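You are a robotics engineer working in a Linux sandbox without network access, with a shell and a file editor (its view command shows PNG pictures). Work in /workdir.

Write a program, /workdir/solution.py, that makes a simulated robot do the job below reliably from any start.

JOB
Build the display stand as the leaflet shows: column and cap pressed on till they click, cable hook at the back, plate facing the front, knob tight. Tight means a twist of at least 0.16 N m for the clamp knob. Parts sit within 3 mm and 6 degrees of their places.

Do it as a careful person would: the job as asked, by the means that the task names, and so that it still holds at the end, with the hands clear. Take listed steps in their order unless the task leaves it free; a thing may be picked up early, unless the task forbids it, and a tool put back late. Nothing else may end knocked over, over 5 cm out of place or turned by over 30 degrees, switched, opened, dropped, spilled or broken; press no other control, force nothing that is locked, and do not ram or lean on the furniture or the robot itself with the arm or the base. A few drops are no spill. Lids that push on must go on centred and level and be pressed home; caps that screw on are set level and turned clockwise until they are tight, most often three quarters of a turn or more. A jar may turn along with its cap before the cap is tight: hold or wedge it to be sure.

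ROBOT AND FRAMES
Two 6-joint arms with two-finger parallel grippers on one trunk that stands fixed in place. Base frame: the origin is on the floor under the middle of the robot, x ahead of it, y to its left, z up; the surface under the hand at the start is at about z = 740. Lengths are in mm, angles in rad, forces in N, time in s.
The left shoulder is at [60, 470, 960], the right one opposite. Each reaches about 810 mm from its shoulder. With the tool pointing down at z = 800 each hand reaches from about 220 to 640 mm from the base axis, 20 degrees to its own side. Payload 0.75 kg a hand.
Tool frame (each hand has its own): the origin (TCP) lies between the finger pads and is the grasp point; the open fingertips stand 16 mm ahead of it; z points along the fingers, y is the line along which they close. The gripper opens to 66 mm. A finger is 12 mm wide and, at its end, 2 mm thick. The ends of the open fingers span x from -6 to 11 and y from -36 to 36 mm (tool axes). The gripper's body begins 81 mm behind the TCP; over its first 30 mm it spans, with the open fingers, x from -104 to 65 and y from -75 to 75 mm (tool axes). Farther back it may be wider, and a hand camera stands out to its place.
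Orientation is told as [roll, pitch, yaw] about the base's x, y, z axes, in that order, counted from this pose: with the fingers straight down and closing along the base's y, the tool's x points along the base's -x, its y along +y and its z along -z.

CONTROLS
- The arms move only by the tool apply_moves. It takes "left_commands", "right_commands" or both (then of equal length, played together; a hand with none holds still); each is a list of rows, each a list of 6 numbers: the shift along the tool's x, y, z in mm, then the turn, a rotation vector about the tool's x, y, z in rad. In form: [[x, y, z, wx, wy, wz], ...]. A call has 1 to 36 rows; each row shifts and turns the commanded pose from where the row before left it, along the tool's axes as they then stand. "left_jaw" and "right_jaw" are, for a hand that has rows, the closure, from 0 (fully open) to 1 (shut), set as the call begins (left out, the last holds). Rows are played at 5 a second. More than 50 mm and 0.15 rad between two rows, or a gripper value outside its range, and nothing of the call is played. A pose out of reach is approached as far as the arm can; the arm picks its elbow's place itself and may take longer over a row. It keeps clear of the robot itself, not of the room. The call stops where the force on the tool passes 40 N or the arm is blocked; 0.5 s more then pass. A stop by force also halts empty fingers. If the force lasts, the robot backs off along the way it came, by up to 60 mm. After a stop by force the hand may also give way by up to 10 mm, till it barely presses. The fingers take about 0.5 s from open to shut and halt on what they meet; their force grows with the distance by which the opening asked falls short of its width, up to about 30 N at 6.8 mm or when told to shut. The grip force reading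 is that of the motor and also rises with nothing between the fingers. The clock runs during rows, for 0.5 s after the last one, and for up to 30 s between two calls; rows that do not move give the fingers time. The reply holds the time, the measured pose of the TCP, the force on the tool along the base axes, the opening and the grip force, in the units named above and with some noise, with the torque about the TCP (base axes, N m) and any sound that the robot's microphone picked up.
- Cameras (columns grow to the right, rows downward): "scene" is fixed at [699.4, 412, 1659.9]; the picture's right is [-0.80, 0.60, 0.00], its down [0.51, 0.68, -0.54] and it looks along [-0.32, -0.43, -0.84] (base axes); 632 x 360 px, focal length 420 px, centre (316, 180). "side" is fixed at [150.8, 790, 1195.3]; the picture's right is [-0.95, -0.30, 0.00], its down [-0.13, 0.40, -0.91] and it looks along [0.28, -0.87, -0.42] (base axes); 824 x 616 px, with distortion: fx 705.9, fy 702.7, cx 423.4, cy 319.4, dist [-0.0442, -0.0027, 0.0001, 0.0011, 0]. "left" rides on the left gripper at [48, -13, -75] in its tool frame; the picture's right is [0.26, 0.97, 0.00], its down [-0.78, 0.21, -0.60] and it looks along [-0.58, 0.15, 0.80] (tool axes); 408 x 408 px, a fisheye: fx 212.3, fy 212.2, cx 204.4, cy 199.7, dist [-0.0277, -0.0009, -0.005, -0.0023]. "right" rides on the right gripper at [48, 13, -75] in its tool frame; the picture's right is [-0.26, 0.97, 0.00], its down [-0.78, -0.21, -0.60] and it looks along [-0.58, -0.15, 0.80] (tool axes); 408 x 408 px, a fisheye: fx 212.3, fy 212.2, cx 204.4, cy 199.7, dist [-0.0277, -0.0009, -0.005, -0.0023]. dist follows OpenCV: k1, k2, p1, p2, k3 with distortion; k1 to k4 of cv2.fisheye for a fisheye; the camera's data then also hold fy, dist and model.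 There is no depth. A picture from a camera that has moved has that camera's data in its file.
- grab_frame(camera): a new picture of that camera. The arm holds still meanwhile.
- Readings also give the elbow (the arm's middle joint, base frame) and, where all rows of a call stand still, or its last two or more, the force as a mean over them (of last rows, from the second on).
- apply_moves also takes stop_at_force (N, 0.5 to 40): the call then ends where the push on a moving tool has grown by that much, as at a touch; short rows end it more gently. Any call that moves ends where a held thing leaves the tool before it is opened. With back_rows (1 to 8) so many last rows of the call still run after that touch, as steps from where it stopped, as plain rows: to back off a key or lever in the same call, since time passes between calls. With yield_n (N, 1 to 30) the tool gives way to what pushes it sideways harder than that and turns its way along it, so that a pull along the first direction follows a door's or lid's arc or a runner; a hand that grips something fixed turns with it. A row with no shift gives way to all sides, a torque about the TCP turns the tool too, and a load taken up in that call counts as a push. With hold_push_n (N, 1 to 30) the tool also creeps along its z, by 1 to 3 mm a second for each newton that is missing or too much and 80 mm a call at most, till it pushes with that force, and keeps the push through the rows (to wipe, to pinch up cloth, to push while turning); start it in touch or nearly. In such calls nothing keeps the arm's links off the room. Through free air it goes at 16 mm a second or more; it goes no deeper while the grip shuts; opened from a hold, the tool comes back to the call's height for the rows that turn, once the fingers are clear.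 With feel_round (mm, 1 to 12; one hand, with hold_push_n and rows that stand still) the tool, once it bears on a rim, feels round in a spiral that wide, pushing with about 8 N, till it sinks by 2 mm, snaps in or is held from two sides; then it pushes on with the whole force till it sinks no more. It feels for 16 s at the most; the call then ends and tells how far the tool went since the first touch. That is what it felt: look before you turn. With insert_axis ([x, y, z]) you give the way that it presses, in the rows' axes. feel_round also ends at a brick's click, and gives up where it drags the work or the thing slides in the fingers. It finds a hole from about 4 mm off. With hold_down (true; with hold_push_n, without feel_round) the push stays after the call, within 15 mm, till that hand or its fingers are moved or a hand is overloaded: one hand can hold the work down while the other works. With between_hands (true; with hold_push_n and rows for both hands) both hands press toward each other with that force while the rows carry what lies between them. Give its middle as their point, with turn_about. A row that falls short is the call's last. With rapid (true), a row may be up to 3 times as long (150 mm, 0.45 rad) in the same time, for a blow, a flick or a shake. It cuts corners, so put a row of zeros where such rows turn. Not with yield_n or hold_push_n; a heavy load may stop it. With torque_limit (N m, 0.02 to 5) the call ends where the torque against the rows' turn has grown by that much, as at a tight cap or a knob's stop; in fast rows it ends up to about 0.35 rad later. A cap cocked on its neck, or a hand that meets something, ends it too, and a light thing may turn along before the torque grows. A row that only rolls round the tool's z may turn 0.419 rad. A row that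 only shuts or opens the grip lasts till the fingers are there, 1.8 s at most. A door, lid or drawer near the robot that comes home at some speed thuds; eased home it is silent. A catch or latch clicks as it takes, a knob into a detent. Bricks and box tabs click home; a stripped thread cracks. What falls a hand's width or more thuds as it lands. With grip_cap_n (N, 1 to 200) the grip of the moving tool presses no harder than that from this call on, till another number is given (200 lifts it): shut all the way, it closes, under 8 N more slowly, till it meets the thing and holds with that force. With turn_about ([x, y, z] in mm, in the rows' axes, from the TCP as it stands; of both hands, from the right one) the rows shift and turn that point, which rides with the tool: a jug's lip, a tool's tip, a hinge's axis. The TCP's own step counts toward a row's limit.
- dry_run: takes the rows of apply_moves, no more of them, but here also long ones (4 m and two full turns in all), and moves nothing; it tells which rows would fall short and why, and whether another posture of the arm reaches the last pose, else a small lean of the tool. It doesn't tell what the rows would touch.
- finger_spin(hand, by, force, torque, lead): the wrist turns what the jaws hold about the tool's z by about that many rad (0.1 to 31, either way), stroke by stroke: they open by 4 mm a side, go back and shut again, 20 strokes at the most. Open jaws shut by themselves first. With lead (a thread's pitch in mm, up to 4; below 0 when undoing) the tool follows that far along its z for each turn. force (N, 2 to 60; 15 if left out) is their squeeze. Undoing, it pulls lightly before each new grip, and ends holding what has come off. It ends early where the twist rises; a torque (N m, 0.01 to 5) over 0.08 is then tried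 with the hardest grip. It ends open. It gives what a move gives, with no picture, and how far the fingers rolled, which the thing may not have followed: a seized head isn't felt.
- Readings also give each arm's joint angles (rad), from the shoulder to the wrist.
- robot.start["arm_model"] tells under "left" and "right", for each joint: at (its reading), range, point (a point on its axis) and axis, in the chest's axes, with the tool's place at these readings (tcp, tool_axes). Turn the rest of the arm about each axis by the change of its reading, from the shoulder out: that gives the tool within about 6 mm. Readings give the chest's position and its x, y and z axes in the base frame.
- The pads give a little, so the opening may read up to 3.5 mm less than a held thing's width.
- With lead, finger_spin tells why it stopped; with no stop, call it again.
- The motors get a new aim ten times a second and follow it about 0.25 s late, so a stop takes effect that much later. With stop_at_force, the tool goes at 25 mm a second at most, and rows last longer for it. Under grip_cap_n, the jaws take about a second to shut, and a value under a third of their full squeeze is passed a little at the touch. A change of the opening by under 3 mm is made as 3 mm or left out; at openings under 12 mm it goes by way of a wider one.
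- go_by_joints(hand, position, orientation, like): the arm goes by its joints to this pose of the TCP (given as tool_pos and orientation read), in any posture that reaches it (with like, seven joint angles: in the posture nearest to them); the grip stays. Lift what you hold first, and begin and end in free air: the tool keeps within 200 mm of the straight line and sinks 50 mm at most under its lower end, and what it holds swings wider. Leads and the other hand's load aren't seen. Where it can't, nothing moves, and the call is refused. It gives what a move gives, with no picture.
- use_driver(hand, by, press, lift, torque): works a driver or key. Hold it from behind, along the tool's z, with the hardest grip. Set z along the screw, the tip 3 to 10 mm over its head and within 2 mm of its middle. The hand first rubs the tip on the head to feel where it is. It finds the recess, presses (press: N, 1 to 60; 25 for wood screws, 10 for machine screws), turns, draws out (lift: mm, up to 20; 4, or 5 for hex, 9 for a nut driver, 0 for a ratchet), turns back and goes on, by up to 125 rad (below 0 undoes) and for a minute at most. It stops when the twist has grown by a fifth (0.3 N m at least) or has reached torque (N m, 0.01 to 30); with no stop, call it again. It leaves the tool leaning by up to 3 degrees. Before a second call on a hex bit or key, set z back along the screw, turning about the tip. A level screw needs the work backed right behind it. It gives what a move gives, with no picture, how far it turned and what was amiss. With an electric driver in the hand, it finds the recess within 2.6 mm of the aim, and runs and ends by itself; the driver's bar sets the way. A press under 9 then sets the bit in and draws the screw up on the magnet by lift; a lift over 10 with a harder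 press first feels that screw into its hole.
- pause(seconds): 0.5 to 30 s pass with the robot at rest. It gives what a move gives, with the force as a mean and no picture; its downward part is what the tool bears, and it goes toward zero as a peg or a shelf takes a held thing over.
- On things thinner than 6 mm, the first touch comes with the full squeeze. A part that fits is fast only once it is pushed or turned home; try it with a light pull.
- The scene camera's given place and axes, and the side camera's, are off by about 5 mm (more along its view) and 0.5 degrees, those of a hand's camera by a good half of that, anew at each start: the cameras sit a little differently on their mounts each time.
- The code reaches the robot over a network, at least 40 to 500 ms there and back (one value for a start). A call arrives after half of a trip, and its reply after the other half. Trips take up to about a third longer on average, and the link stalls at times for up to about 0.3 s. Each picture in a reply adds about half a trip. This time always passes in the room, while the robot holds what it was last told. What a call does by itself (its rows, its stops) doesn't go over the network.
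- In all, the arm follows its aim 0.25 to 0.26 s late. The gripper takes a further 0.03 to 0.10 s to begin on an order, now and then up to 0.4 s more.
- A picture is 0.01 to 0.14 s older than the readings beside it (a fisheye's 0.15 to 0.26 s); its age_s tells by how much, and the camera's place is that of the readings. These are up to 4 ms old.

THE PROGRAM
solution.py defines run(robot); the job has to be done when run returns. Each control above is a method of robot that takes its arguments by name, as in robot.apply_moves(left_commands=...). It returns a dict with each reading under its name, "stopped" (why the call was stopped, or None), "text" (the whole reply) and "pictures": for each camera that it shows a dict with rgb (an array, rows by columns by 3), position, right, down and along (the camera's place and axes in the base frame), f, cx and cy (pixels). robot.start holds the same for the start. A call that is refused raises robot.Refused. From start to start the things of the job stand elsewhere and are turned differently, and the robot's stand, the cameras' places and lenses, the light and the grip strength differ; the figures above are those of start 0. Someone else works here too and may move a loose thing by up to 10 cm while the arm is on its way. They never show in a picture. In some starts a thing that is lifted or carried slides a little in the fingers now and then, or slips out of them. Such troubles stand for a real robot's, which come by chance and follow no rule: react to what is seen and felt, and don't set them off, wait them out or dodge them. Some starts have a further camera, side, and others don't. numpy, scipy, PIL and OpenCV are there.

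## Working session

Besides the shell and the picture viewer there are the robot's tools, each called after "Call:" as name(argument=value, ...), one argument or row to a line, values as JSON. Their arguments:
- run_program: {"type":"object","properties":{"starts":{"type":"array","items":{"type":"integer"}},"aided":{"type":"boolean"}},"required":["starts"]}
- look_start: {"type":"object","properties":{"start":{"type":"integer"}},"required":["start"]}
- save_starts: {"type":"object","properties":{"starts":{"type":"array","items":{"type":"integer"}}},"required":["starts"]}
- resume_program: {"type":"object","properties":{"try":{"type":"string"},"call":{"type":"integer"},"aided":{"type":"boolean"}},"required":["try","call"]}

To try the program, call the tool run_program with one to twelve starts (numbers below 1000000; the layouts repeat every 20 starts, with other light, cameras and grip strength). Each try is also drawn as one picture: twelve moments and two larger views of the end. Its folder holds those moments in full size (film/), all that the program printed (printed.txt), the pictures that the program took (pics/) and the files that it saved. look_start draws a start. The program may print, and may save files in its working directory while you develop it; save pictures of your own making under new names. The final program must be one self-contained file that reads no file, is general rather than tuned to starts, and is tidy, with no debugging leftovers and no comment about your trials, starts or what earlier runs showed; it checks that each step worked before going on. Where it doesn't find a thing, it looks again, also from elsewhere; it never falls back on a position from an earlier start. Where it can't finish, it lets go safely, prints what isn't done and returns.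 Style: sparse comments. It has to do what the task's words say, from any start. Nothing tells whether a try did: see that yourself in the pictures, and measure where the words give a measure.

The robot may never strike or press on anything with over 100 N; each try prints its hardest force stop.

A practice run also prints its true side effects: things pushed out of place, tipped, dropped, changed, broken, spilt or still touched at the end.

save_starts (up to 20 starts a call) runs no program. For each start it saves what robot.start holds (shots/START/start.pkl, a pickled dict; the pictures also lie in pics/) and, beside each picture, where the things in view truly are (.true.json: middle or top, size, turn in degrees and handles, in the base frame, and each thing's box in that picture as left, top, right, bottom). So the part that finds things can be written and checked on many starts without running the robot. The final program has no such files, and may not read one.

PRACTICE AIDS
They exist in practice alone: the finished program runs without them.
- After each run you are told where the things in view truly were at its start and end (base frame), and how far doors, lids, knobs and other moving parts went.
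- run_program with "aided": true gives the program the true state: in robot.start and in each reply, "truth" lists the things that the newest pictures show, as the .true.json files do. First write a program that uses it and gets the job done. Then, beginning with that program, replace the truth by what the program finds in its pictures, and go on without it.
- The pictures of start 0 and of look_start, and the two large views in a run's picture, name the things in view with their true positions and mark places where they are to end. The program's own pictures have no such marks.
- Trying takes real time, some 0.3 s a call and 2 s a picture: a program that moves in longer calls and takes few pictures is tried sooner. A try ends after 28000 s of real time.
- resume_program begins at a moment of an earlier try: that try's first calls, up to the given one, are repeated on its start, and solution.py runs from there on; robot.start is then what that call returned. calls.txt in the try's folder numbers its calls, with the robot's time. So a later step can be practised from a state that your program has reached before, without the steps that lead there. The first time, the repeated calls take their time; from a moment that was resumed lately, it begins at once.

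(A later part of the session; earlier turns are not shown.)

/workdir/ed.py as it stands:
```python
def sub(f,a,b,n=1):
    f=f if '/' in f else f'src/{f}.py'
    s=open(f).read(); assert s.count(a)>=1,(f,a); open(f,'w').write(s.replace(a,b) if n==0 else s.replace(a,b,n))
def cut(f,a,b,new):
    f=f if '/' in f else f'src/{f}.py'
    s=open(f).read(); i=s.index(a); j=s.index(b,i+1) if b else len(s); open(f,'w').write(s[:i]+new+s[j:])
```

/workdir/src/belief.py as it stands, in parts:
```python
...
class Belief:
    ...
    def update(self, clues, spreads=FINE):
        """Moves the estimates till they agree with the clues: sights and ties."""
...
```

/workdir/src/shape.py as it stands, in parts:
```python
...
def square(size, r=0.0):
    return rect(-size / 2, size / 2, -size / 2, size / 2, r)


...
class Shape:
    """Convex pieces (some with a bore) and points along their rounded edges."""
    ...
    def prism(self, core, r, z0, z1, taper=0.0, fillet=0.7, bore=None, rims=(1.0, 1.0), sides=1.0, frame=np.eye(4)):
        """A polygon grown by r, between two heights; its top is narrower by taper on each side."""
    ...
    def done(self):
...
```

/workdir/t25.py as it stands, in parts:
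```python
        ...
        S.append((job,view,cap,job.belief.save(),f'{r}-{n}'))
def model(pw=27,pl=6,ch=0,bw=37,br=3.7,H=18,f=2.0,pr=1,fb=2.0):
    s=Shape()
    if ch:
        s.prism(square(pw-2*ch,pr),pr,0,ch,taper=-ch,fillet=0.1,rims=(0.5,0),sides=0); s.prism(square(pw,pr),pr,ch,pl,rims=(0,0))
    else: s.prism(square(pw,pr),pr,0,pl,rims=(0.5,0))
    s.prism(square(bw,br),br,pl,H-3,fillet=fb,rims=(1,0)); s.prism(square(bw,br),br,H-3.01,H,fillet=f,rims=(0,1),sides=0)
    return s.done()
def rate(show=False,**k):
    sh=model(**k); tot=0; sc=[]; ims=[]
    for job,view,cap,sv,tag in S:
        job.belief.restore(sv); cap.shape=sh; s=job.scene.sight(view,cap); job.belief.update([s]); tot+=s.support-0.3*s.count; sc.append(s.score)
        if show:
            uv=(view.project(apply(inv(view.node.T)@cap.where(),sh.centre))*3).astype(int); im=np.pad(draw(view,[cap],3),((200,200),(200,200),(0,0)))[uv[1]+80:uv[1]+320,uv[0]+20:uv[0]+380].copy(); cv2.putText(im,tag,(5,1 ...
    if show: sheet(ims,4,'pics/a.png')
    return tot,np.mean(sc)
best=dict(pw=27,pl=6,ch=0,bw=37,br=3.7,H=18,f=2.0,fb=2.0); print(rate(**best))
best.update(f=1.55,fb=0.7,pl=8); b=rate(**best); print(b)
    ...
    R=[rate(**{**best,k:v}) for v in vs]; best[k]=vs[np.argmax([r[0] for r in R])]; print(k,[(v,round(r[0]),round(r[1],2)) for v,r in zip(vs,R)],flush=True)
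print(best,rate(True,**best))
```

View /workdir/pics/a.png

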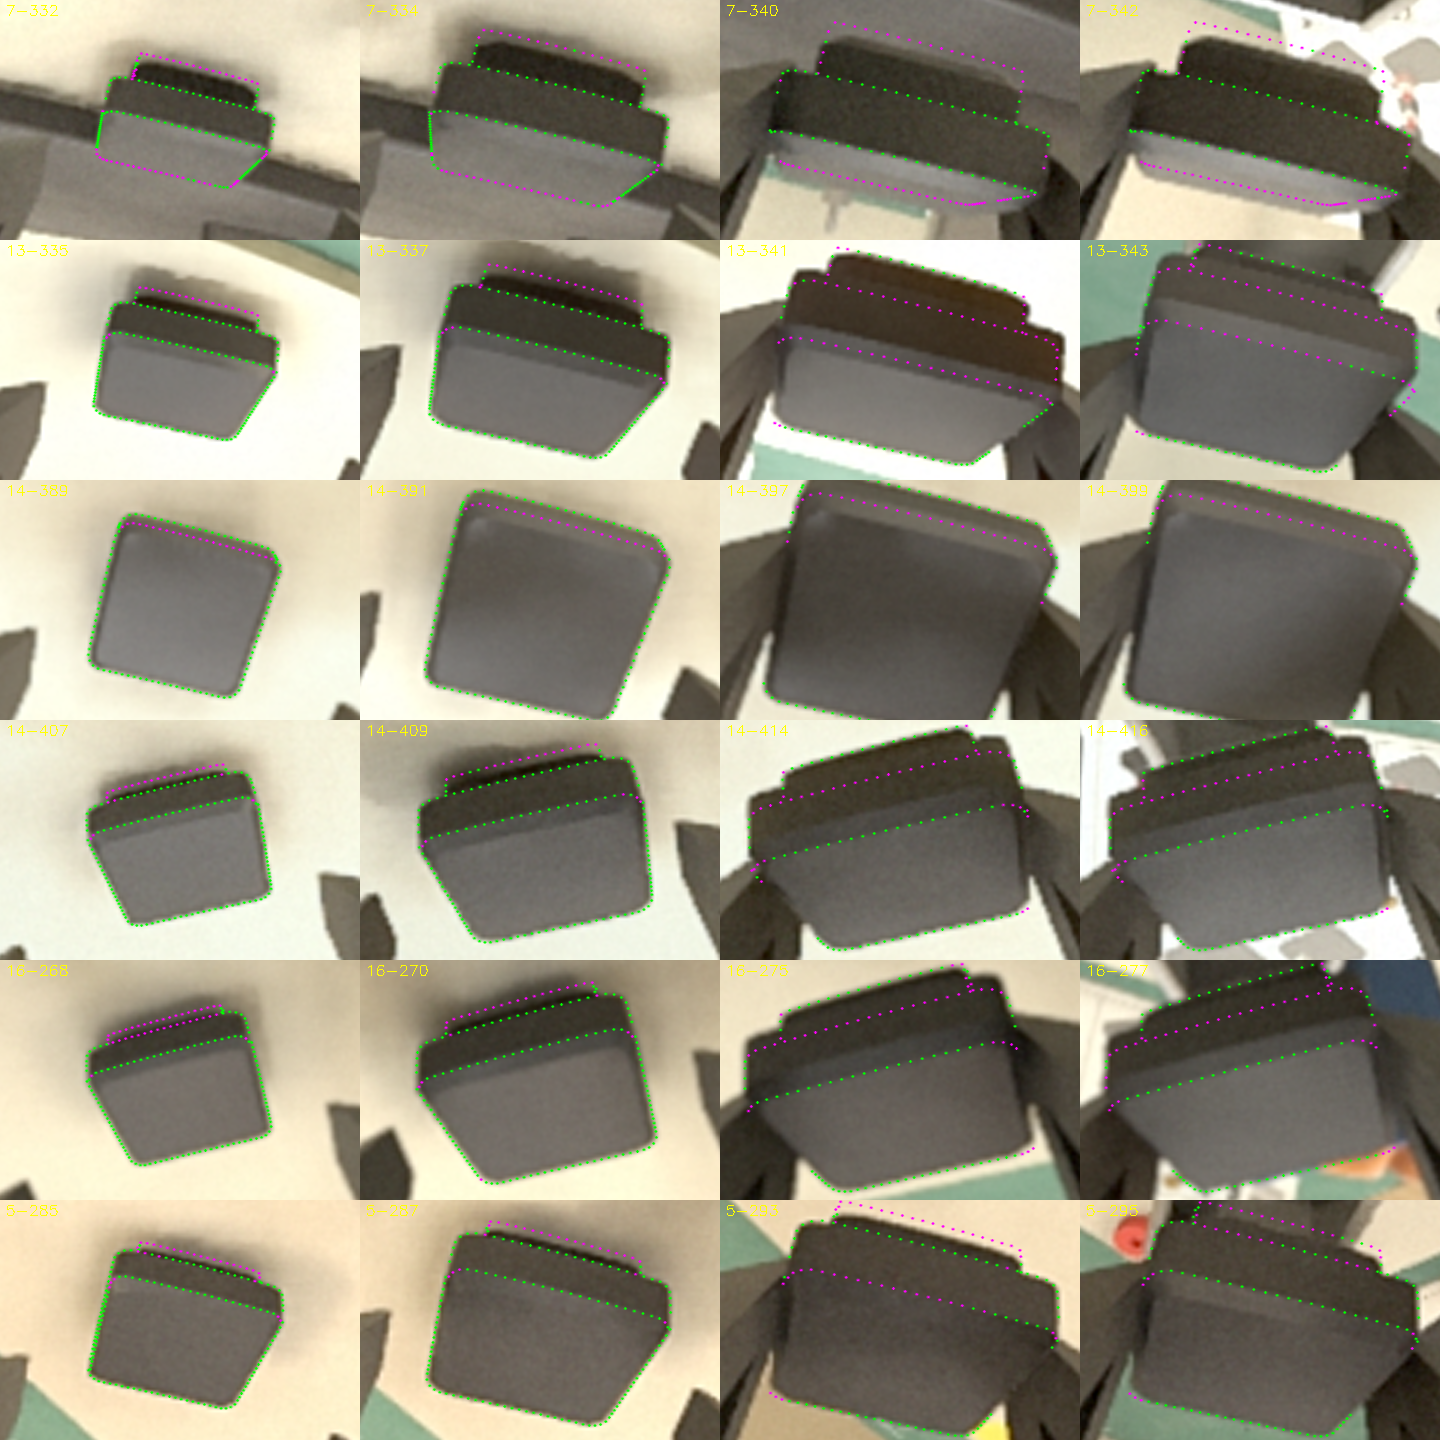

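```bash
cd /workdir; python3 - <<'EOF'
from ed import *
cut('./t25.py','def model(','def rate(','''def model(pw=28,pl=8,ch=1.5,bw=37,br=3.7,H=18,hs=15.5,tp=2.5,pr=1):
    s=Shape()
    s.prism(square(pw-2*ch,pr),pr,0,ch,taper=-ch,fillet=0.1,rims=(0.5,0),sides=0); s.prism(square(pw,pr),pr,ch,pl,fillet=0.1,rims=(0.5,0))
    s.prism(square(bw,br),br,pl,hs,fillet=0.1); s.prism(square(bw,br),br,hs,H,taper=tp,fillet=0.1,rims=(0,0.7),sides=0)
    return s.done()
''')
cut('./t25.py','best=dict(','print(best,rate','''best=dict(pw=28,pl=8,ch=1.5,bw=37,br=3.7,H=18,hs=15.5,tp=2.0); print(rate(**best))
for rep in range(3):
  for k in best:
    vs=[best[k]+d for d in (-1,-0.4,0,0.4,1) if best[k]+d>0.2]
    R=[rate(**{**best,k:v}) for v in vs]; best[k]=vs[np.argmax([r[0] for r in R])]; print(k,[(round(v,1),round(r[0])) for v,r in zip(vs,R)],flush=True)
''')
sub('./t25.py','job.belief.update([s]);','job.belief.update([s],(4,3.5,3,2.5,2,1.5,1,1));')
EOF
time python3 t25.py
```

```text
(np.float64(929.6858247842455), np.float64(0.6250541447472426))
pw [(27, 916), (27.6, 929), (28, 930), (28.4, 916), (29, 882)]
pl [(7, 816), (7.6, 901), (8, 930), (8.4, 838), (9, 712)]
ch [(0.5, 894), (1.1, 911), (1.5, 930), (1.9, 940), (2.5, 920)]
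bw [(36, 654), (36.6, 871), (37, 940), (37.4, 944), (38, 917)]
br [(2.7, 849), (3.3, 881), (3.7, 944), (4.1, 936), (4.7, 979)]
H [(17, 1204), (17.6, 912), (18, 979), (18.4, 911), (19, 796)]
hs [(14.5, 646), (15.1, 1163), (15.5, 1204), (15.9, 1343), (16.5, 1163)]
tp [(1.0, 780), (1.6, 1299), (2.0, 1343), (2.4, 1270), (3.0, 1093)]
pw [(27, 1308), (27.6, 1327), (28, 1343), (28.4, 1356), (29, 1357)]
pl [(7, 1297), (7.6, 1391), (8, 1357), (8.4, 1216), (9, 1131)]
ch [(0.9, 1386), (1.5, 1393), (1.9, 1391), (2.3, 1373), (2.9, 1321)]
bw [(36.4, 1148), (37.0, 1346), (37.4, 1393), (37.8, 1356), (38.4, 1146)]
br [(3.7, 1412), (4.3, 1423), (4.7, 1393), (5.1, 1320), (5.7, 1277)]
H [(16, 1099), (16.6, 1293), (17, 1423), (17.4, 1436), (18, 978)]
hs [(14.9, 916), (15.5, 1445), (15.9, 1436), (16.3, 1380), (16.9, 1135)]
tp [(1.0, 740), (1.6, 881), (2.0, 1445), (2.4, 1353), (3.0, 1134)]
pw [(28, 1434), (28.6, 1447), (29, 1445), (29.4, 1434), (30, 1406)]
pl [(6.6, 1280), (7.2, 1437), (7.6, 1447), (8.0, 1371), (8.6, 1187)]
ch [(0.5, 1436), (1.1, 1451), (1.5, 1447), (1.9, 1438), (2.5, 1404)]
bw [(36.4, 1307), (37.0, 1454), (37.4, 1451), (37.8, 1421), (38.4, 1217)]
br [(3.3, 1404), (3.9, 1396), (4.3, 1454), (4.7, 1376), (5.3, 1319)]
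H [(16.4, 1293), (17.0, 1333), (17.4, 1454), (17.8, 916), (18.4, 799)]
hs [(14.5, 779), (15.1, 865), (15.5, 1454), (15.9, 1422), (16.5, 1294)]
tp [(1.0, 715), (1.6, 872), (2.0, 1454), (2.4, 1321), (3.0, 1099)]
{'pw': 28.6, 'pl': 7.6, 'ch': 1.1, 'bw': 37.0, 'br': 4.3, 'H': 17.4, 'hs': 15.5, 'tp': 2.0} (np.float64(1454.067863878953), np.float64(0.6480181621491238))
real	3m18.851s
user	3m18.746s
sys	0m0.560s
```

View /workdir/pics/a.png

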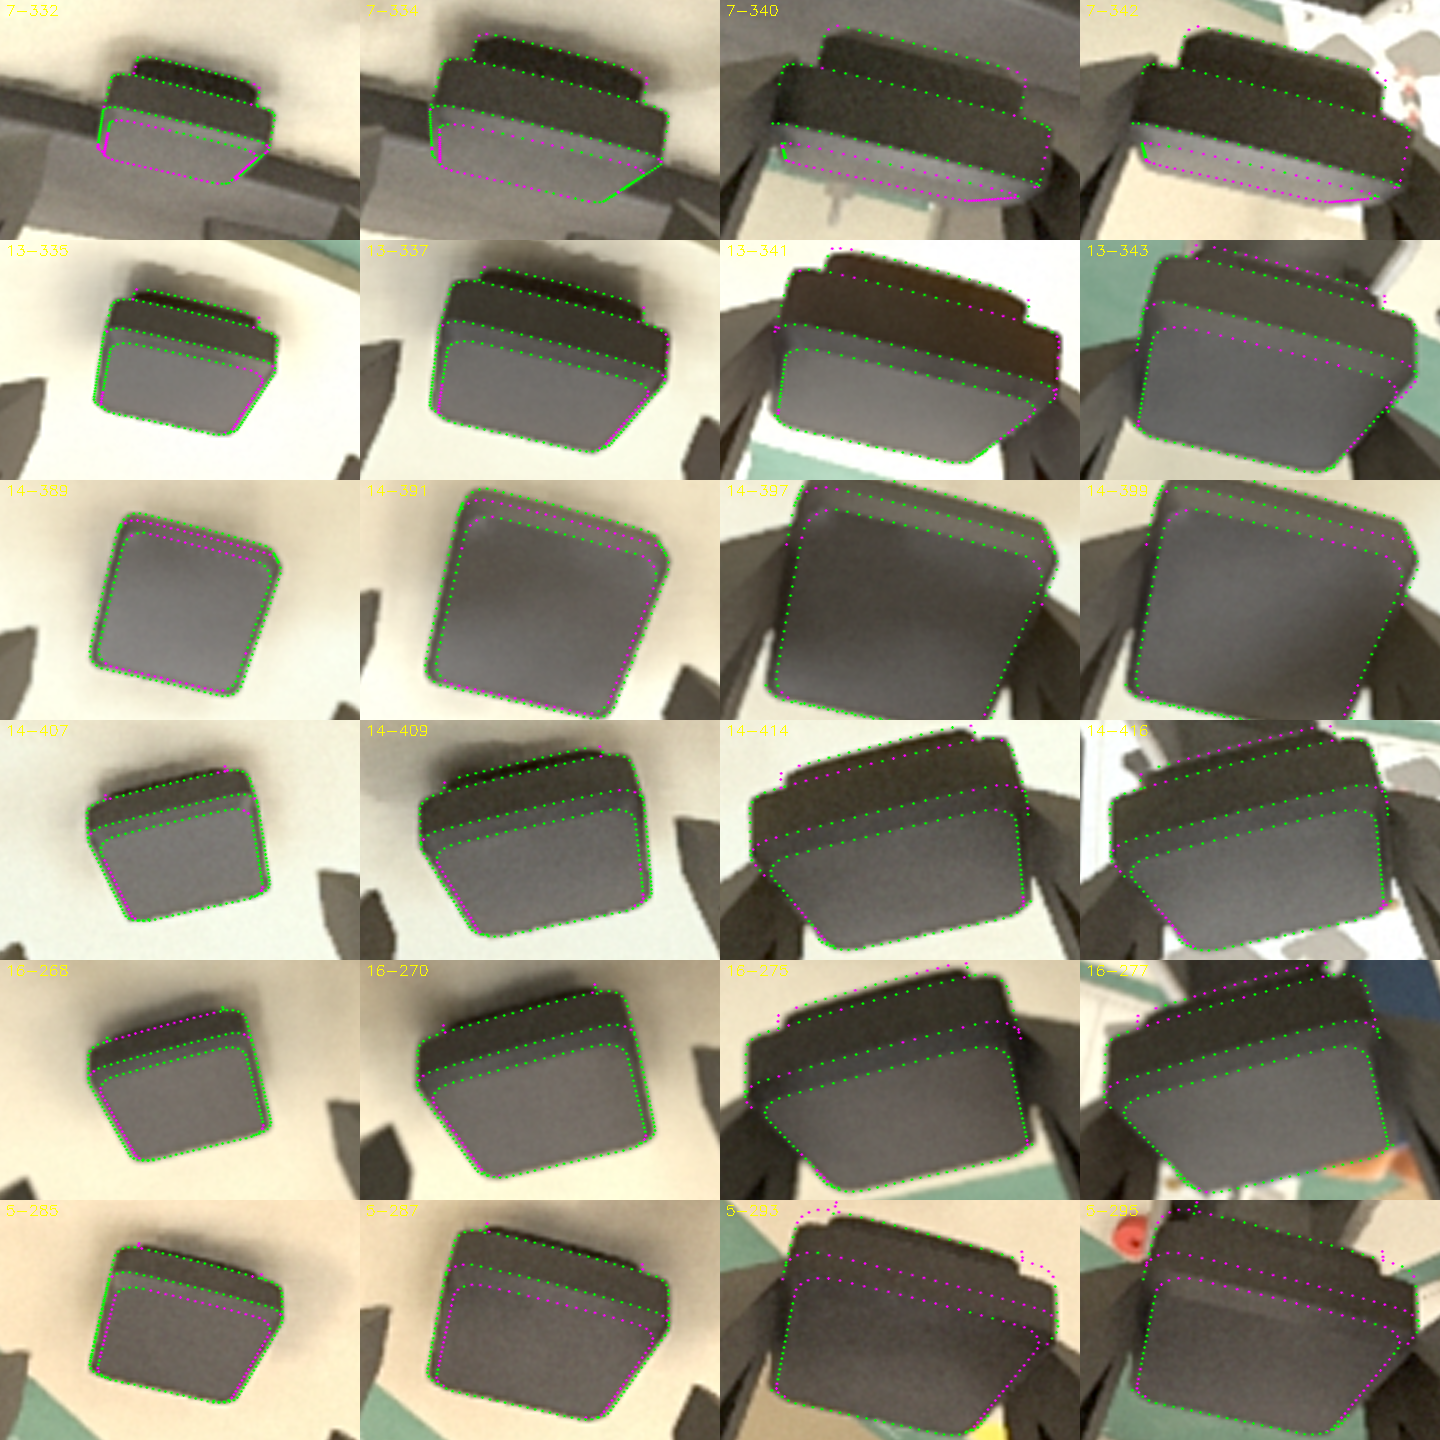

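```bash
cd /workdir; grep -B14 -A6 "heard: pop" runs/02*/printed.txt | grep -v " learn " | cut -c1-220; grep -h "heard" runs/0*/printed.txt | sed 's/.*heard/heard/' | cut -c1-60 | sort | uniq -c
```

```text
runs/021_start0/printed.txt-[322]      on seat [-43.3 127.9 128.2 91.7 -2.7 82.1]
runs/021_start0/printed.txt-[324]     refit boot 0.69 moved [-0.4 -0.0 -0.1 0.0 -0.1 0.3]
runs/021_start0/printed.txt-[324]      on seat [-36.2 114.0 60.7 91.6 -3.8 83.6]
runs/021_start0/printed.txt-[325]    >> left hand out of reach, approached as far as the arm can: row 13 (row 13: joint 5 at its end (1 is at the shoulder); short by 4.0 mm and 0.035 rad)
runs/021_start0/printed.txt-[326]    >> left hand out of reach, approached as far as the arm can: row 2 (row 2: joint 5 at its end (1 is at the shoulder); short by 4.0 mm and 0.052 rad)
runs/021_start0/printed.txt-[327]     refit boot 0.66 moved [-0.2 -0.1 -0.0 -0.0 0.0 0.3]
runs/021_start0/printed.txt-[327]     refit foot 0.00 moved [0.0 0.0 0.0 0.0 0.0 0.0]
runs/021_start0/printed.txt-Trouble: the foot is not where it was.
runs/021_start0/printed.txt-[330]    >> left hand out of reach, approached as far as the arm can: row 16 (row 16: joint 5 at its end (1 is at the shoulder); short by 13.0 mm and 0.122 rad)
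runs/021_start0/printed.txt-[333]    >> left hand out of reach, approached as far as the arm can: row 1 (row 1: joint 5 at its end (1 is at the shoulder); short by 17.0 mm and 0.105 rad)
runs/021_start0/printed.txt-[336]    >> left hand out of reach, approached as far as the arm can: row 1 (row 1: joint 5 at its end (1 is at the shoulder); short by 14.0 mm and 0.087 rad)
runs/021_start0/printed.txt-[339]    >> left hand out of reach, approached as far as the arm can: row 1 (row 1: joint 5 at its end (1 is at the shoulder); short by 22.0 mm and 0.122 rad)
runs/021_start0/printed.txt-[342]    >> left hand out of reach, approached as far as the arm can: row 8 (row 8: the arm would meet the robot's body; short by 18.0 mm and 0.07 rad)
runs/021_start0/printed.txt-[342]    >> the left wrist leant on something, up to 15 N
runs/021_start0/printed.txt:[342]    >> heard: pop
runs/021_start0/printed.txt-[342]    >> stopped in row 9 (left hand): the arm was blocked (hand on something outside); the commanded pose is now the measured one
runs/021_start0/printed.txt-Trouble: the left arm was stopped: stopped in row 9 (left hand): the arm was blocked (hand on something outside); the commanded pose is now the measured one.
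runs/021_start0/printed.txt-[343] == boot real 3498 sim 775
runs/021_start0/printed.txt-[343]   install boot left low 0 entry 200 tilt 66
runs/021_start0/printed.txt-Trouble: no free way for the left arm.
runs/021_start0/printed.txt-[345] == boot real 3527 sim 781
      1 heard: pop
     23 heard: snap
      7 heard: thud
      3 heard: thud']
```

```bash
cd /workdir; grep -v " learn " runs/025_start3/printed.txt | awk -F'[][]' '$2>=190 && $2<=262 || /Trouble/' | cut -c1-200; ls runs/025_start3/v02[0-1]*
```

```text
Trouble: the column is not where it was.
[190]     refit foot 0.88 moved [0.4 -0.3 0.0 -0.0 0.0 0.1]
[190]     seen on post arm 0.81 (-0.0,-0.1,104.0 y-0.1 t1.8) true[417.0, -88.0, 905.0] y-261 t2 mine[421. -85. 905.]
[190] == washer real 2200 sim 454
[190]   reach right washer at (541.2,-322.6,753.8 y-176.3 t3.7) tilt 11 q [ 0.33  0.71  1.55 -0.13  0.74  0.29] true[535.0, -325.0, 758.0] y-180 t0 mine[ 541. -323.  756.]
[192]     refit washer 0.67 moved [-0.4 -0.1 0.3 -0.0 -0.2 0.0]
[194]     refit washer 0.56 moved [-0.2 0.3 -0.0 0.3 -0.3 -0.0]
[195]     settle 1.2 in 1 calls [0.6 0.9 -0.1 -0.4 0.4 0.1]
[199]     settle 3.3 in 3 calls [-2.4 1.8 -3.1 -0.8 -0.6 0.3]
[200]     grip 0 -> 23.0
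[202]     refit washer 0.64 moved [-0.1 -0.5 0.2 -0.8 -2.6 -0.8]
[202]   picked width 23.0 off [3.5 0.6 2.7 -0.5 3.0 -0.2]
[202] == washer real 2271 sim 478
[202]   install washer right low 18 entry 45 tilt 10
[204]     refit washer 0.70 moved [0.2 -0.2 0.2 -0.6 -0.1 -0.6]
[204]     refit foot 0.93 moved [-0.0 0.3 0.0 -0.0 0.0 -0.2]
[204]      on seat [0.4 9.8 59.5 0.8 0.0 -1.9]
[207]     settle 2.5 in 3 calls [-1.4 -1.7 0.5 0.6 -0.5 0.0]
[208]     refit washer 0.67 moved [0.1 -0.1 0.2 -0.2 -0.2 -0.2]
[208]     refit foot 0.93 moved [-0.4 0.4 -0.0 0.0 0.0 -0.0]
[208]      on seat [-1.4 2.9 52.7 0.4 0.3 -0.3]
[209]     settle 1.2 in 1 calls [-0.5 -0.4 0.8 1.1 -0.4 0.1]
[210]    >> heard: thud
Trouble: the washer slipped out of the fingers.
[211]    >> heard: thud
[213]     grip 18 -> 18.2
[213]     withdraw right
[214] == washer real 2353 sim 504
[214]   seek washer
[214] == washer real 2353 sim 504
[216]     refit foot 0.95 moved [0.2 -0.5 -0.1 0.0 -0.0 0.1]
[216]     seen on post washer 0.00 (70.0,0.0,34.2 y0.0 t0.0) true[186.0, 96.0, 48.0] y-268 t180 mine[414. -46. 901.]
[219]     refit foot 0.89 moved [0.5 0.1 -0.0 -0.0 0.0 -0.1]
[219]     seen on post washer 0.00 (70.0,0.0,34.2 y0.0 t0.0) true[186.0, 96.0, 48.0] y-268 t180 mine[414. -45. 901.]
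[221]     refit foot 0.90 moved [-0.1 0.0 -0.1 -0.0 -0.0 0.0]
[221]     seen on post washer 0.00 (70.0,0.0,34.2 y0.0 t0.0) true[186.0, 96.0, 48.0] y-268 t180 mine[414. -45. 901.]
Trouble: the washer is not on its post.
[221] == washer real 2421 sim 527
[221]   seek washer
[223]     anchor True
[225]     anchor True
[227]     anchor True
[229]     anchor True
[231]     anchor True
[233]     anchor True
[235]     anchor True
[237]     anchor True
[239]     anchor True
[241]     anchor True
[243]     anchor True
[245]     anchor True
[245]   find ['washer'] 12 views; missing ['washer']
[245]   find ['washer'] 12 views; missing []
[245] == washer real 2578 sim 575
[245]   reach right washer at (309.3,-26.2,761.0 y71.7 t83.1) tilt 25 q [ 1.23  0.76  1.49 -0.57  0.9   1.21] true[186.0, 96.0, 48.0] y-268 t180 mine[307. -27. 761.]
[247]     refit washer 0.35 moved [-5.4 -10.4 6.6 1.9 -2.1 0.2]
Trouble: the washer is not where it was.
[247]   find_again washer
[249]     refit washer 0.38 moved [-0.7 -7.7 3.6 -3.8 0.5 -0.3]
[249] == washer real 2637 sim 593
[249]   reach left washer at (304.4,-47.4,759.3 y78.4 t85.1) tilt 20 q [ 1.25  0.87  1.23 -0.39  0.86  1.77] true[186.0, 96.0, 48.0] y-268 t180 mine[302. -48. 760.]
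[252]     refit washer 0.33 moved [0.4 7.2 -2.5 3.5 -1.6 0.3]
Trouble: the washer is not where it was.
[252]   find_again washer
[254]     refit washer 0.37 moved [1.5 -4.0 3.5 -9.7 -2.2 0.5]
[254] == washer real 2694 sim 610
[254]   reach right washer at (303.1,-44.2,760.6 y98.0 t90.0) tilt 25 q [ 1.22  0.76  1.5  -0.55  0.97  1.32] true[186.0, 96.0, 48.0] y-268 t180 mine[301. -45. 761.]
[257]     refit washer 0.38 moved [0.2 1.1 1.0 -3.4 0.7 0.0]
[259]     refit washer 0.37 moved [0.5 2.6 -0.9 -0.5 0.1 -0.0]
[259]     settle 2.1 in 0 calls [-0.9 -2.1 -0.9 0.2 -0.7 -0.3]
Trouble: the fingers did not get round the washer.
Trouble: the washer is not where it was.
Trouble: the washer is not where it was.
Trouble: the fingers did not shut on the washer.
Trouble: the washer is not where it was.
runs/025_start3/v0202_washer.jpg
runs/025_start3/v0204_washer.jpg
runs/025_start3/v0208_washer.jpg
runs/025_start3/v0216_foot.jpg
runs/025_start3/v0216_post_washer.jpg
runs/025_start3/v0219_foot.jpg
runs/025_start3/v0219_post_washer.jpg
```

```bash
cd /workdir; for s in 13 14 16 5 7; do echo == $s; grep -v " learn " runs/025_start$s/printed.txt | awk '/== washer/{f=1} /The plate is on/{f=0} f' | cut -c1-150 | grep -v "refit foot\|withdraw\|seen on"; done
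```

```text
== 13
[231] == washer real 2430 sim 549
[231]   reach right washer at (636.5,-325.0,752.5 y-176.7 t2.0) tilt 10 q [ 0.28  0.99  0.96 -0.12  1.05  0.2 ] true[627.0, -327.0, 758.0] y-178 t0 mi
[234]     refit washer 0.62 moved [0.2 -0.3 0.4 0.0 -0.6 0.0]
[236]     refit washer 0.63 moved [-0.3 -0.1 0.2 -0.0 -0.8 0.0]
[236]     settle 1.7 in 0 calls [1.4 1.2 0.6 -0.1 -0.9 0.3]
[237]     settle 1.0 in 0 calls [1.0 -0.0 0.9 -0.2 0.0 0.1]
[238]     grip 0 -> 24.6
[240]     refit washer 0.56 moved [4.7 1.2 5.3 1.1 -5.6 1.2]
[240]   picked width 24.6 off [0.7 -1.3 -6.6 1.0 5.5 -1.5]
[240] == washer real 2483 sim 574
[240]   install washer right low 6 entry 45 tilt 12
[242]     refit washer 0.57 moved [-0.1 0.1 -0.3 0.2 0.1 0.3]
[242]      on seat [-0.2 2.4 63.0 1.0 -0.1 0.3]
[245]     settle 1.1 in 3 calls [-0.2 1.1 -0.6 -0.1 0.1 0.0]
[247]     refit washer 0.75 moved [1.0 0.9 0.4 0.0 -16.4 1.0]
[247]      on seat [0.4 -0.9 39.0 0.3 -15.9 0.4]
[249]     refit washer 0.76 moved [-0.1 0.1 -0.3 0.4 1.3 0.2]
[249]      on seat [-1.4 -1.2 57.8 0.1 -14.6 0.6]
Trouble: the washer has swung round in the fingers.
[251] == washer real 2581 sim 602
[251]   install washer right low 24 entry 45 tilt 27
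[253]     refit washer 0.76 moved [-0.2 0.1 -0.1 0.1 0.5 0.1]
[253]      on seat [2.8 -2.1 60.8 -0.2 0.2 0.2]
[254]     settle 1.0 in 1 calls [-0.1 0.9 -1.1 -0.2 -0.4 -0.0]
[256]     refit washer 0.73 moved [-0.1 0.0 -0.1 -0.0 0.2 -0.0]
[256]      on seat [0.5 -0.5 33.9 -0.1 0.2 0.2]
[259]     grip 37 -> 37.1
[260] == washer real 2648 sim 619
The washer is on.
[262] == plate real 2659 sim 622
[262]   reach right plate at (627.8,-229.0,786.1 y-178.4 t3.2) tilt 18 q [ 0.47  0.91  0.99 -0.25  0.98  0.47] true[602.0, -233.0, 799.0] y-178 t3 min
[264]     refit plate 0.74 moved [-0.1 0.0 0.3 0.0 0.0 0.1]
[266]     refit plate 0.75 moved [0.1 -0.0 0.4 0.0 0.0 -0.0]
[268]     settle 0.9 in 2 calls [-0.2 -0.9 0.3 -0.1 -0.1 0.3]
[269]     settle 1.6 in 0 calls [1.0 0.1 3.1 -0.1 0.1 0.2]
[270]     grip 0 -> 25.4
[272]     refit plate 0.66 moved [0.7 1.4 -0.6 0.6 -2.2 0.3]
[272]   picked width 25.4 off [-1.6 -1.5 -2.0 0.5 2.1 -0.4]
[272] == plate real 2726 sim 644
[272]   put (477.3,-279.3,754.4 y135.0 t29.5)
[274]     refit plate 0.66 moved [-0.3 0.3 0.2 -0.2 2.6 0.5]
[276]     settle 1.5 in 1 calls [-1.5 0.5 1.2 -0.8 -0.3 0.1]
[279]     grip 39 -> 39.4
[280] == plate real 2790 sim 664
[280]   reach right plate at (478.2,-279.2,754.4 y135.1 t29.5) tilt 37 q [ 0.22  0.89  1.27  0.44  1.43 -2.37] true[460.0, -278.0, 818.0] y-225 t27 mi
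[282]     refit plate 0.72 moved [0.1 0.3 -0.2 0.0 0.0 0.0]
[284]     refit plate 0.73 moved [0.1 0.2 -0.0 -0.0 -0.0 -0.0]
[284]     settle 1.1 in 0 calls [-0.0 -0.8 1.0 0.0 0.1 -0.0]
[285]     settle 1.2 in 0 calls [-1.5 0.5 -0.8 -0.3 -0.1 -0.2]
[286]     grip 0 -> 25.4
[288]     refit plate 0.38 moved [-4.4 -0.4 5.3 -0.1 7.2 -1.5]
[288]   picked width 25.4 off [3.1 -0.5 -4.5 0.3 7.3 1.6]
[288] == plate real 2849 sim 682
[288]   install plate right low 0 entry 40 tilt 13
[290]     refit plate 0.46 moved [0.0 -0.1 0.1 0.1 -0.0 0.1]
[290]      on seat [-3.2 -3.7 59.3 -0.1 -0.1 -0.5]
[293]     settle 2.4 in 3 calls [-2.2 -1.0 -1.4 -0.0 -0.3 0.2]
[294]     feel
[295]    >> the right tool went since the first touch: [-4.4, -1.8, -1.5]
[295]    >> stopped in row 2 (right hand): it sank and bears again, or is held from two sides; the commanded pose is now the measured one
[297]     refit plate 0.79 moved [-3.9 -0.7 0.3 -0.4 40.3 4.1]
[297]      on seat [2.6 0.5 56.0 -0.4 39.0 5.2]
Trouble: the plate has swung round in the fingers.
[299] == plate real 3079 sim 725
[299]   put (485.1,-289.5,796.2 y-90.0 t90.0)
[301]     refit plate 0.65 moved [-0.4 0.0 -0.0 -0.2 3.2 1.9]
[301]      on seat [-59.7 -192.8 -64.9 90.3 56.3 -81.8]
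[302]     settle 1.1 in 0 calls [1.1 0.4 0.0 0.1 0.1 -0.5]
[305]     grip 39 -> 39.4
[306] == plate real 3153 sim 744
[306]   reach right plate at (484.2,-288.4,796.2 y103.0 t90.0) tilt 60 q [-0.01  0.73  1.79  1.13  1.18  0.67] true[479.0, -304.0, 821.0] y-90 t94 min
[308]     refit plate 0.83 moved [0.0 -0.6 0.3 0.2 0.0 -0.0]
[310]     refit plate 0.76 moved [-0.1 0.0 -0.0 -0.2 -0.0 0.0]
[310]     settle 0.9 in 0 calls [0.2 0.4 0.8 -0.1 0.2 0.2]
[314]     settle 0.5 in 3 calls [0.6 0.3 -0.0 0.1 0.0 -0.2]
[315]     grip 0 -> 25.4
[317]     refit plate 0.55 moved [-1.5 -0.9 0.6 -0.1 0.5 -0.5]
[317]      on seat [-66.9 -192.6 -62.9 87.4 56.4 -85.8]
[317]   picked width 25.4 off [0.2 -0.9 -0.9 0.3 0.5 0.4]
[317] == plate real 3210 sim 763
[317]   install plate right low 12 entry 40 tilt 30
[319]     refit plate 0.77 moved [0.1 -0.8 -0.1 0.3 0.1 0.7]
[319]      on seat [2.6 -9.2 56.4 -0.3 -0.4 0.3]
[321]     settle 1.2 in 2 calls [0.4 -1.0 -0.3 0.2 0.1 0.1]
[322]     refit plate 0.82 moved [0.1 -0.2 -0.1 0.1 -0.0 0.1]
[322]      on seat [-0.8 -0.7 48.2 -0.1 0.1 0.1]
[322]     settle 0.9 in 0 calls [0.2 -0.7 -0.4 0.1 0.1 -0.1]
[324]     refit plate 0.85 moved [-0.4 -0.3 -0.1 -0.2 3.5 0.1]
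[324]      on seat [-0.2 0.1 29.0 -0.2 3.3 -0.2]
[326]     exert 6 d [1.5 1.  7.8] F [-2.4, -3.3, 7.8]
[327]     exert 12 d [-1.2  0.3 -5. ] F [2.5, 2.7, 8.3]
[329]     grip 39 -> 39.4
[330] == plate real 3361 sim 794
== 14
[337] == washer real 2910 sim 725
[337]   reach right washer at (635.0,-324.2,754.3 y-176.0 t8.9) tilt 15 q [ 0.19  0.92  1.1   0.21  0.9  -1.02] true[635.0, -325.0, 758.0] y-180 t0 mi
[339]     refit washer 0.59 moved [-1.5 -1.1 -0.5 0.5 -0.6 -0.1]
[341]     refit washer 0.56 moved [2.4 0.0 0.3 0.6 -3.2 0.3]
[343]     settle 2.5 in 2 calls [0.8 1.2 4.5 0.2 -0.2 0.1]
[344]     settle 1.3 in 0 calls [-1.1 -0.3 -1.8 0.2 -0.2 0.2]
[345]     grip 0 -> 23.1
[347]     refit washer 0.71 moved [0.5 0.9 0.1 1.6 -1.4 -2.1]
[347]   picked width 23.1 off [1.7 -0.1 1.6 -0.1 2.3 1.8]
[347] == washer real 2967 sim 744
[347]   install washer right low 0 entry 45 tilt 10
[349]     refit washer 0.74 moved [0.2 0.3 0.4 0.3 -0.7 -2.0]
[349]      on seat [-5.7 4.5 66.6 -0.3 -0.2 -2.1]
[352]     settle 2.2 in 3 calls [-1.6 -1.1 0.4 0.4 -0.5 -0.2]
[353]     refit washer 0.75 moved [0.1 0.1 0.2 0.1 -0.5 -1.4]
[353]      on seat [-2.7 0.2 52.6 -0.0 0.4 -1.4]
[354]     settle 0.7 in 1 calls [-0.5 0.1 0.5 0.0 -0.3 -0.1]
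[355]     feel
[356]    >> the right tool went since the first touch: [0.5, 0.3, -43.7]
[356]    >> stopped in row 2 (right hand): it sank and bears again, or is held from two sides; the commanded pose is now the measured one
[357]     refit washer 0.74 moved [0.2 0.4 -0.1 -0.1 0.1 0.1]
[357]      on seat [-0.1 -1.2 -0.5 -1.3 0.6 0.7]
[360]     grip 37 -> 37.1
[361] == washer real 3139 sim 778
The washer is on.
[363] == plate real 3150 sim 781
[363]   reach right plate at (629.9,-229.1,786.3 y-179.9 t3.2) tilt 18 q [ 0.43  0.92  0.96 -0.12  0.98  0.5 ] true[612.0, -230.0, 799.0] y-180 t3 min
[365]     refit plate 0.74 moved [0.0 -0.1 0.3 0.0 0.1 0.1]
[367]     refit plate 0.75 moved [0.2 0.1 0.3 0.0 0.1 -0.0]
[368]     settle 1.4 in 1 calls [0.5 1.1 1.5 -0.1 0.4 0.4]
[370]     settle 1.4 in 1 calls [0.5 1.3 0.1 -0.2 0.3 0.3]
[371]     grip 0 -> 25.3
[373]     refit plate 0.79 moved [-0.0 0.1 -0.3 0.7 -0.9 0.5]
[373]   picked width 25.3 off [-0.6 0.1 0.2 0.6 0.8 -0.8]
[373] == plate real 3219 sim 802
[373]   install plate right low 0 entry 40 tilt 17
[375]     refit plate 0.71 moved [-1.2 -0.1 -0.2 -0.2 4.0 0.7]
[375]      on seat [-0.1 -0.6 55.2 -0.6 4.4 1.0]
[378]     settle 2.0 in 3 calls [1.7 -0.6 -1.6 -0.4 -0.3 0.2]
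[380]     refit plate 0.71 moved [-0.0 -0.1 0.0 -0.1 0.1 0.1]
[380]      on seat [-0.8 1.6 31.6 -0.3 0.0 0.1]
[383]     grip 39 -> 39.3
[384] == plate real 3305 sim 826
== 16
[215] == washer real 2244 sim 466
[215]   reach right washer at (529.5,-328.5,754.0 y179.3 t2.6) tilt 3 q [0.27 0.74 1.45 0.06 0.92 1.29] true[535.0, -325.0, 758.0] y-180 t0 mine[ 530.
[217]     refit washer 0.68 moved [-0.0 0.1 0.1 0.9 0.1 0.0]
[219]     refit washer 0.61 moved [0.2 -0.1 0.2 0.8 0.3 -0.0]
[221]     settle 1.4 in 2 calls [1.2 -0.2 0.9 0.6 0.2 0.1]
[222]     settle 1.2 in 0 calls [0.6 1.0 -0.4 -0.2 0.0 0.1]
[223]     grip 0 -> 23.7
[225]     refit washer 0.56 moved [0.2 -0.2 0.4 0.1 0.0 -0.0]
[225]   picked width 23.1 off [-0.2 -0.2 -0.1 0.1 -0.2 -0.1]
[225] == washer real 2293 sim 488
[225]   install washer right low 6 entry 45 tilt 2
[227]     refit washer 0.65 moved [0.1 -0.2 0.2 0.5 0.3 -0.0]
[227]      on seat [4.3 5.6 59.1 0.4 -0.5 -1.3]
[230]     settle 1.0 in 3 calls [-0.4 -0.8 0.4 0.5 -0.3 0.1]
[231]     refit washer 0.65 moved [-0.0 0.1 0.1 0.1 0.1 0.0]
[231]      on seat [0.5 1.2 52.8 0.9 -0.1 -0.3]
[234]     settle 2.2 in 3 calls [-1.1 -1.4 -2.2 0.7 -0.4 0.3]
[236]     refit washer 0.52 moved [0.1 -0.2 0.0 0.2 0.1 -0.0]
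[236]      on seat [-0.4 -0.1 35.8 0.7 0.6 0.3]
[239]     grip 37 -> 37.1
[240] == washer real 2377 sim 517
The washer is on.
[243] == plate real 2397 sim 526
[243]   reach right plate at (525.7,-233.1,785.9 y179.7 t3.2) tilt 4 q [ 0.47  0.79  1.18  0.04  1.2  -2.7 ] true[512.0, -230.0, 799.0] y-180 t3 mine[
[246]     refit plate 0.59 moved [-0.1 -0.1 0.3 -0.1 0.0 0.1]
[248]     refit plate 0.47 moved [1.1 0.4 0.5 0.1 -0.1 -0.0]
[249]     settle 1.4 in 1 calls [1.2 -0.6 0.6 0.1 0.2 -0.0]
[250]     settle 0.5 in 0 calls [-0.1 0.4 -0.2 0.1 -0.1 0.0]
[251]     grip 0 -> 25.3
[253]     refit plate 0.56 moved [-0.6 -0.3 -1.1 -0.6 -2.0 1.2]
[253]   picked width 25.3 off [1.7 0.0 1.4 0.4 -2.0 -1.3]
[253] == plate real 2453 sim 551
[253]   install plate right low 0 entry 40 tilt 4
[255]     refit plate 0.53 moved [-0.3 -0.0 0.1 0.0 0.3 0.3]
[255]      on seat [-4.3 -1.7 57.9 -0.6 -0.1 -0.1]
[258]     settle 2.1 in 3 calls [0.1 0.1 -4.2 0.5 0.1 0.1]
[260]     refit plate 0.53 moved [-0.2 -0.0 0.1 0.0 0.2 0.1]
[260]      on seat [0.2 -0.0 30.1 -0.4 0.3 -0.1]
[263]     grip 39 -> 39.3
[264] == plate real 2543 sim 577
== 5
[240] == washer real 2507 sim 578
[240]   reach right washer at (527.2,-314.4,753.8 y-168.4 t1.4) tilt 8 q [ 0.31  0.69  1.56  0.05  0.77 -0.47] true[527.0, -315.0, 758.0] y-181 t0 min
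[243]     refit washer 0.58 moved [-0.7 -0.5 0.5 0.2 -0.6 0.0]
[245]     refit washer 0.52 moved [-0.2 -0.3 0.2 -0.2 0.3 -0.0]
[245]     settle 0.9 in 0 calls [0.5 0.6 0.3 -0.1 0.4 -0.5]
[246]     settle 1.5 in 0 calls [-1.3 0.9 -0.1 -0.2 0.3 0.0]
[247]     grip 0 -> 24.8
[249]     refit washer 0.67 moved [-0.5 -0.1 0.7 0.2 0.3 0.6]
[249]   picked width 24.8 off [1.7 -0.2 -0.7 0.2 -0.1 -0.7]
[249] == washer real 2562 sim 601
[249]   install washer right low 0 entry 45 tilt 6
[251]     refit washer 0.74 moved [-0.1 -0.0 -0.1 0.0 0.1 0.2]
[251]      on seat [0.5 2.2 63.6 1.4 0.4 -0.4]
[254]     settle 1.4 in 3 calls [-0.1 -1.0 2.0 0.1 -0.1 0.6]
[256]     refit washer 0.61 moved [0.1 0.1 0.6 -1.1 2.1 -0.0]
[256]      on seat [0.1 -0.7 37.1 -0.7 2.0 -0.3]
[259]     grip 39 -> 38.8
[260] == washer real 2662 sim 626
The washer is on.
[262] == plate real 2676 sim 630
[262]   reach right plate at (524.2,-218.9,786.2 y179.1 t3.1) tilt 4 q [ 0.51  0.83  1.11 -0.02  1.28 -2.6 ] true[506.0, -219.0, 799.0] y-181 t3 mine[
[264]     refit plate 0.53 moved [0.1 0.1 0.1 -0.1 0.0 0.0]
[266]     refit plate 0.42 moved [-0.1 0.2 0.2 0.0 0.0 0.0]
[266]     settle 2.2 in 0 calls [1.6 -1.1 -1.6 0.0 0.3 0.0]
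[267]     settle 1.1 in 0 calls [-0.9 -0.0 0.8 0.0 -0.1 0.1]
[268]     grip 0 -> 25.3
[270]     refit plate 0.53 moved [0.9 0.1 -0.7 0.4 -0.8 0.1]
[270]   picked width 25.3 off [0.3 -0.1 0.0 -0.4 -0.7 -0.0]
[270] == plate real 2729 sim 648
[270]   install plate right low 0 entry 40 tilt 5
[272]     refit plate 0.54 moved [0.1 -0.0 -0.1 0.0 0.1 0.2]
[272]      on seat [-4.1 1.7 57.4 0.1 -0.1 0.4]
[274]     settle 0.7 in 2 calls [0.5 -0.5 -0.3 -0.1 -0.1 0.1]
[276]     refit plate 0.53 moved [-0.1 -0.0 0.0 -0.0 0.3 0.1]
[276]      on seat [-0.1 -0.0 28.1 0.0 0.5 -0.0]
[279]     grip 39 -> 39.4
[280] == plate real 2829 sim 673
== 7
[275] == washer real 2690 sim 656
[275]   reach right washer at (590.2,-420.4,753.8 y-177.4 t9.6) tilt 10 q [ 0.1   0.77  1.4  -0.04  0.83  0.04] true[585.0, -425.0, 758.0] y-180 t0 mi
[277]     refit washer 0.60 moved [-0.7 0.0 -0.0 0.3 -0.4 0.0]
[279]     refit washer 0.51 moved [-0.4 0.1 -0.1 -0.1 -0.5 0.0]
[279]     settle 2.2 in 0 calls [-0.2 -2.2 0.2 0.2 -0.8 0.2]
[280]     settle 0.8 in 0 calls [0.2 -0.8 -0.1 -0.1 0.2 -0.0]
[281]     grip 0 -> 24.9
[283]     refit washer 0.66 moved [0.2 0.2 0.9 -0.0 -4.5 0.0]
[283]   picked width 24.9 off [0.4 -0.3 -0.0 0.0 4.3 0.0]
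[283] == washer real 2740 sim 676
[283]   install washer right low 0 entry 45 tilt 6
[285]     refit washer 0.55 moved [0.1 -0.0 0.2 -0.2 -0.7 0.0]
[285]      on seat [-0.3 1.7 62.1 0.1 -0.4 -1.3]
[288]     settle 1.6 in 3 calls [-0.8 -0.8 1.7 0.6 -0.3 -0.2]
[289]     refit washer 0.58 moved [-0.0 0.0 0.2 -0.1 -0.5 0.0]
[289]      on seat [-2.5 1.5 51.5 0.2 -0.1 0.2]
[292]     settle 0.4 in 3 calls [0.1 0.0 -0.6 0.2 -0.0 0.1]
[294]     refit washer 0.64 moved [0.2 -0.0 0.1 -0.0 -0.2 -0.0]
[294]      on seat [-0.7 -0.0 35.8 0.6 -0.2 0.6]
[297]     grip 39 -> 38.7
[298] == washer real 2857 sim 707
The washer is on.
[300] == plate real 2868 sim 710
[300]   reach right plate at (584.1,-324.8,786.5 y-179.2 t3.4) tilt 11 q [ 0.3   0.72  1.33 -0.11  0.94  0.31] true[562.0, -330.0, 799.0] y-180 t3 min
[302]     refit plate 0.73 moved [0.1 -0.1 0.0 0.0 -0.1 0.1]
[304]     refit plate 0.72 moved [-0.1 0.1 0.2 0.0 0.0 -0.0]
[304]     settle 2.4 in 0 calls [-1.9 1.4 -1.2 -0.4 -0.5 -0.0]
[307]     settle 0.9 in 2 calls [-0.1 0.8 0.3 -0.4 -0.0 0.1]
[308]     grip 0 -> 25.2
[310]     refit plate 0.69 moved [0.2 -0.1 0.6 0.4 -0.4 0.1]
[310]   picked width 25.2 off [0.1 0.1 -0.8 0.4 0.3 -0.1]
[310] == plate real 2935 sim 731
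[310]   install plate right low 0 entry 40 tilt 9
[312]     refit plate 0.68 moved [-0.0 -0.1 0.2 -0.1 0.1 0.0]
[312]      on seat [0.9 1.2 53.8 -0.3 -0.1 -0.5]
[315]     settle 2.2 in 3 calls [-0.6 -2.0 -0.3 0.4 -0.2 0.3]
[316]     refit plate 0.65 moved [-0.0 -0.0 0.0 -0.1 0.1 0.0]
[316]      on seat [-1.9 3.7 47.9 0.3 0.4 -0.4]
[319]     settle 0.7 in 3 calls [0.4 -0.2 1.0 0.3 0.3 0.3]
[320]     feel
[321]    >> the right tool went since the first touch: [-3.4, -2.3, -19.2]
[321]    >> stopped in row 2 (right hand): it sank and bears again, or is held from two sides; the commanded pose is now the measured one
[322]     refit plate 0.65 moved [0.3 -0.0 0.1 -0.1 -0.8 0.0]
[322]      on seat [-0.3 -0.1 21.2 1.0 0.9 0.2]
[324]     exert 6 d [-1.   3.4  2.9] F [0.2, 0.1, 1.3]
[326]     grip 39 -> 39.3
[327] == plate real 3133 sim 769
```

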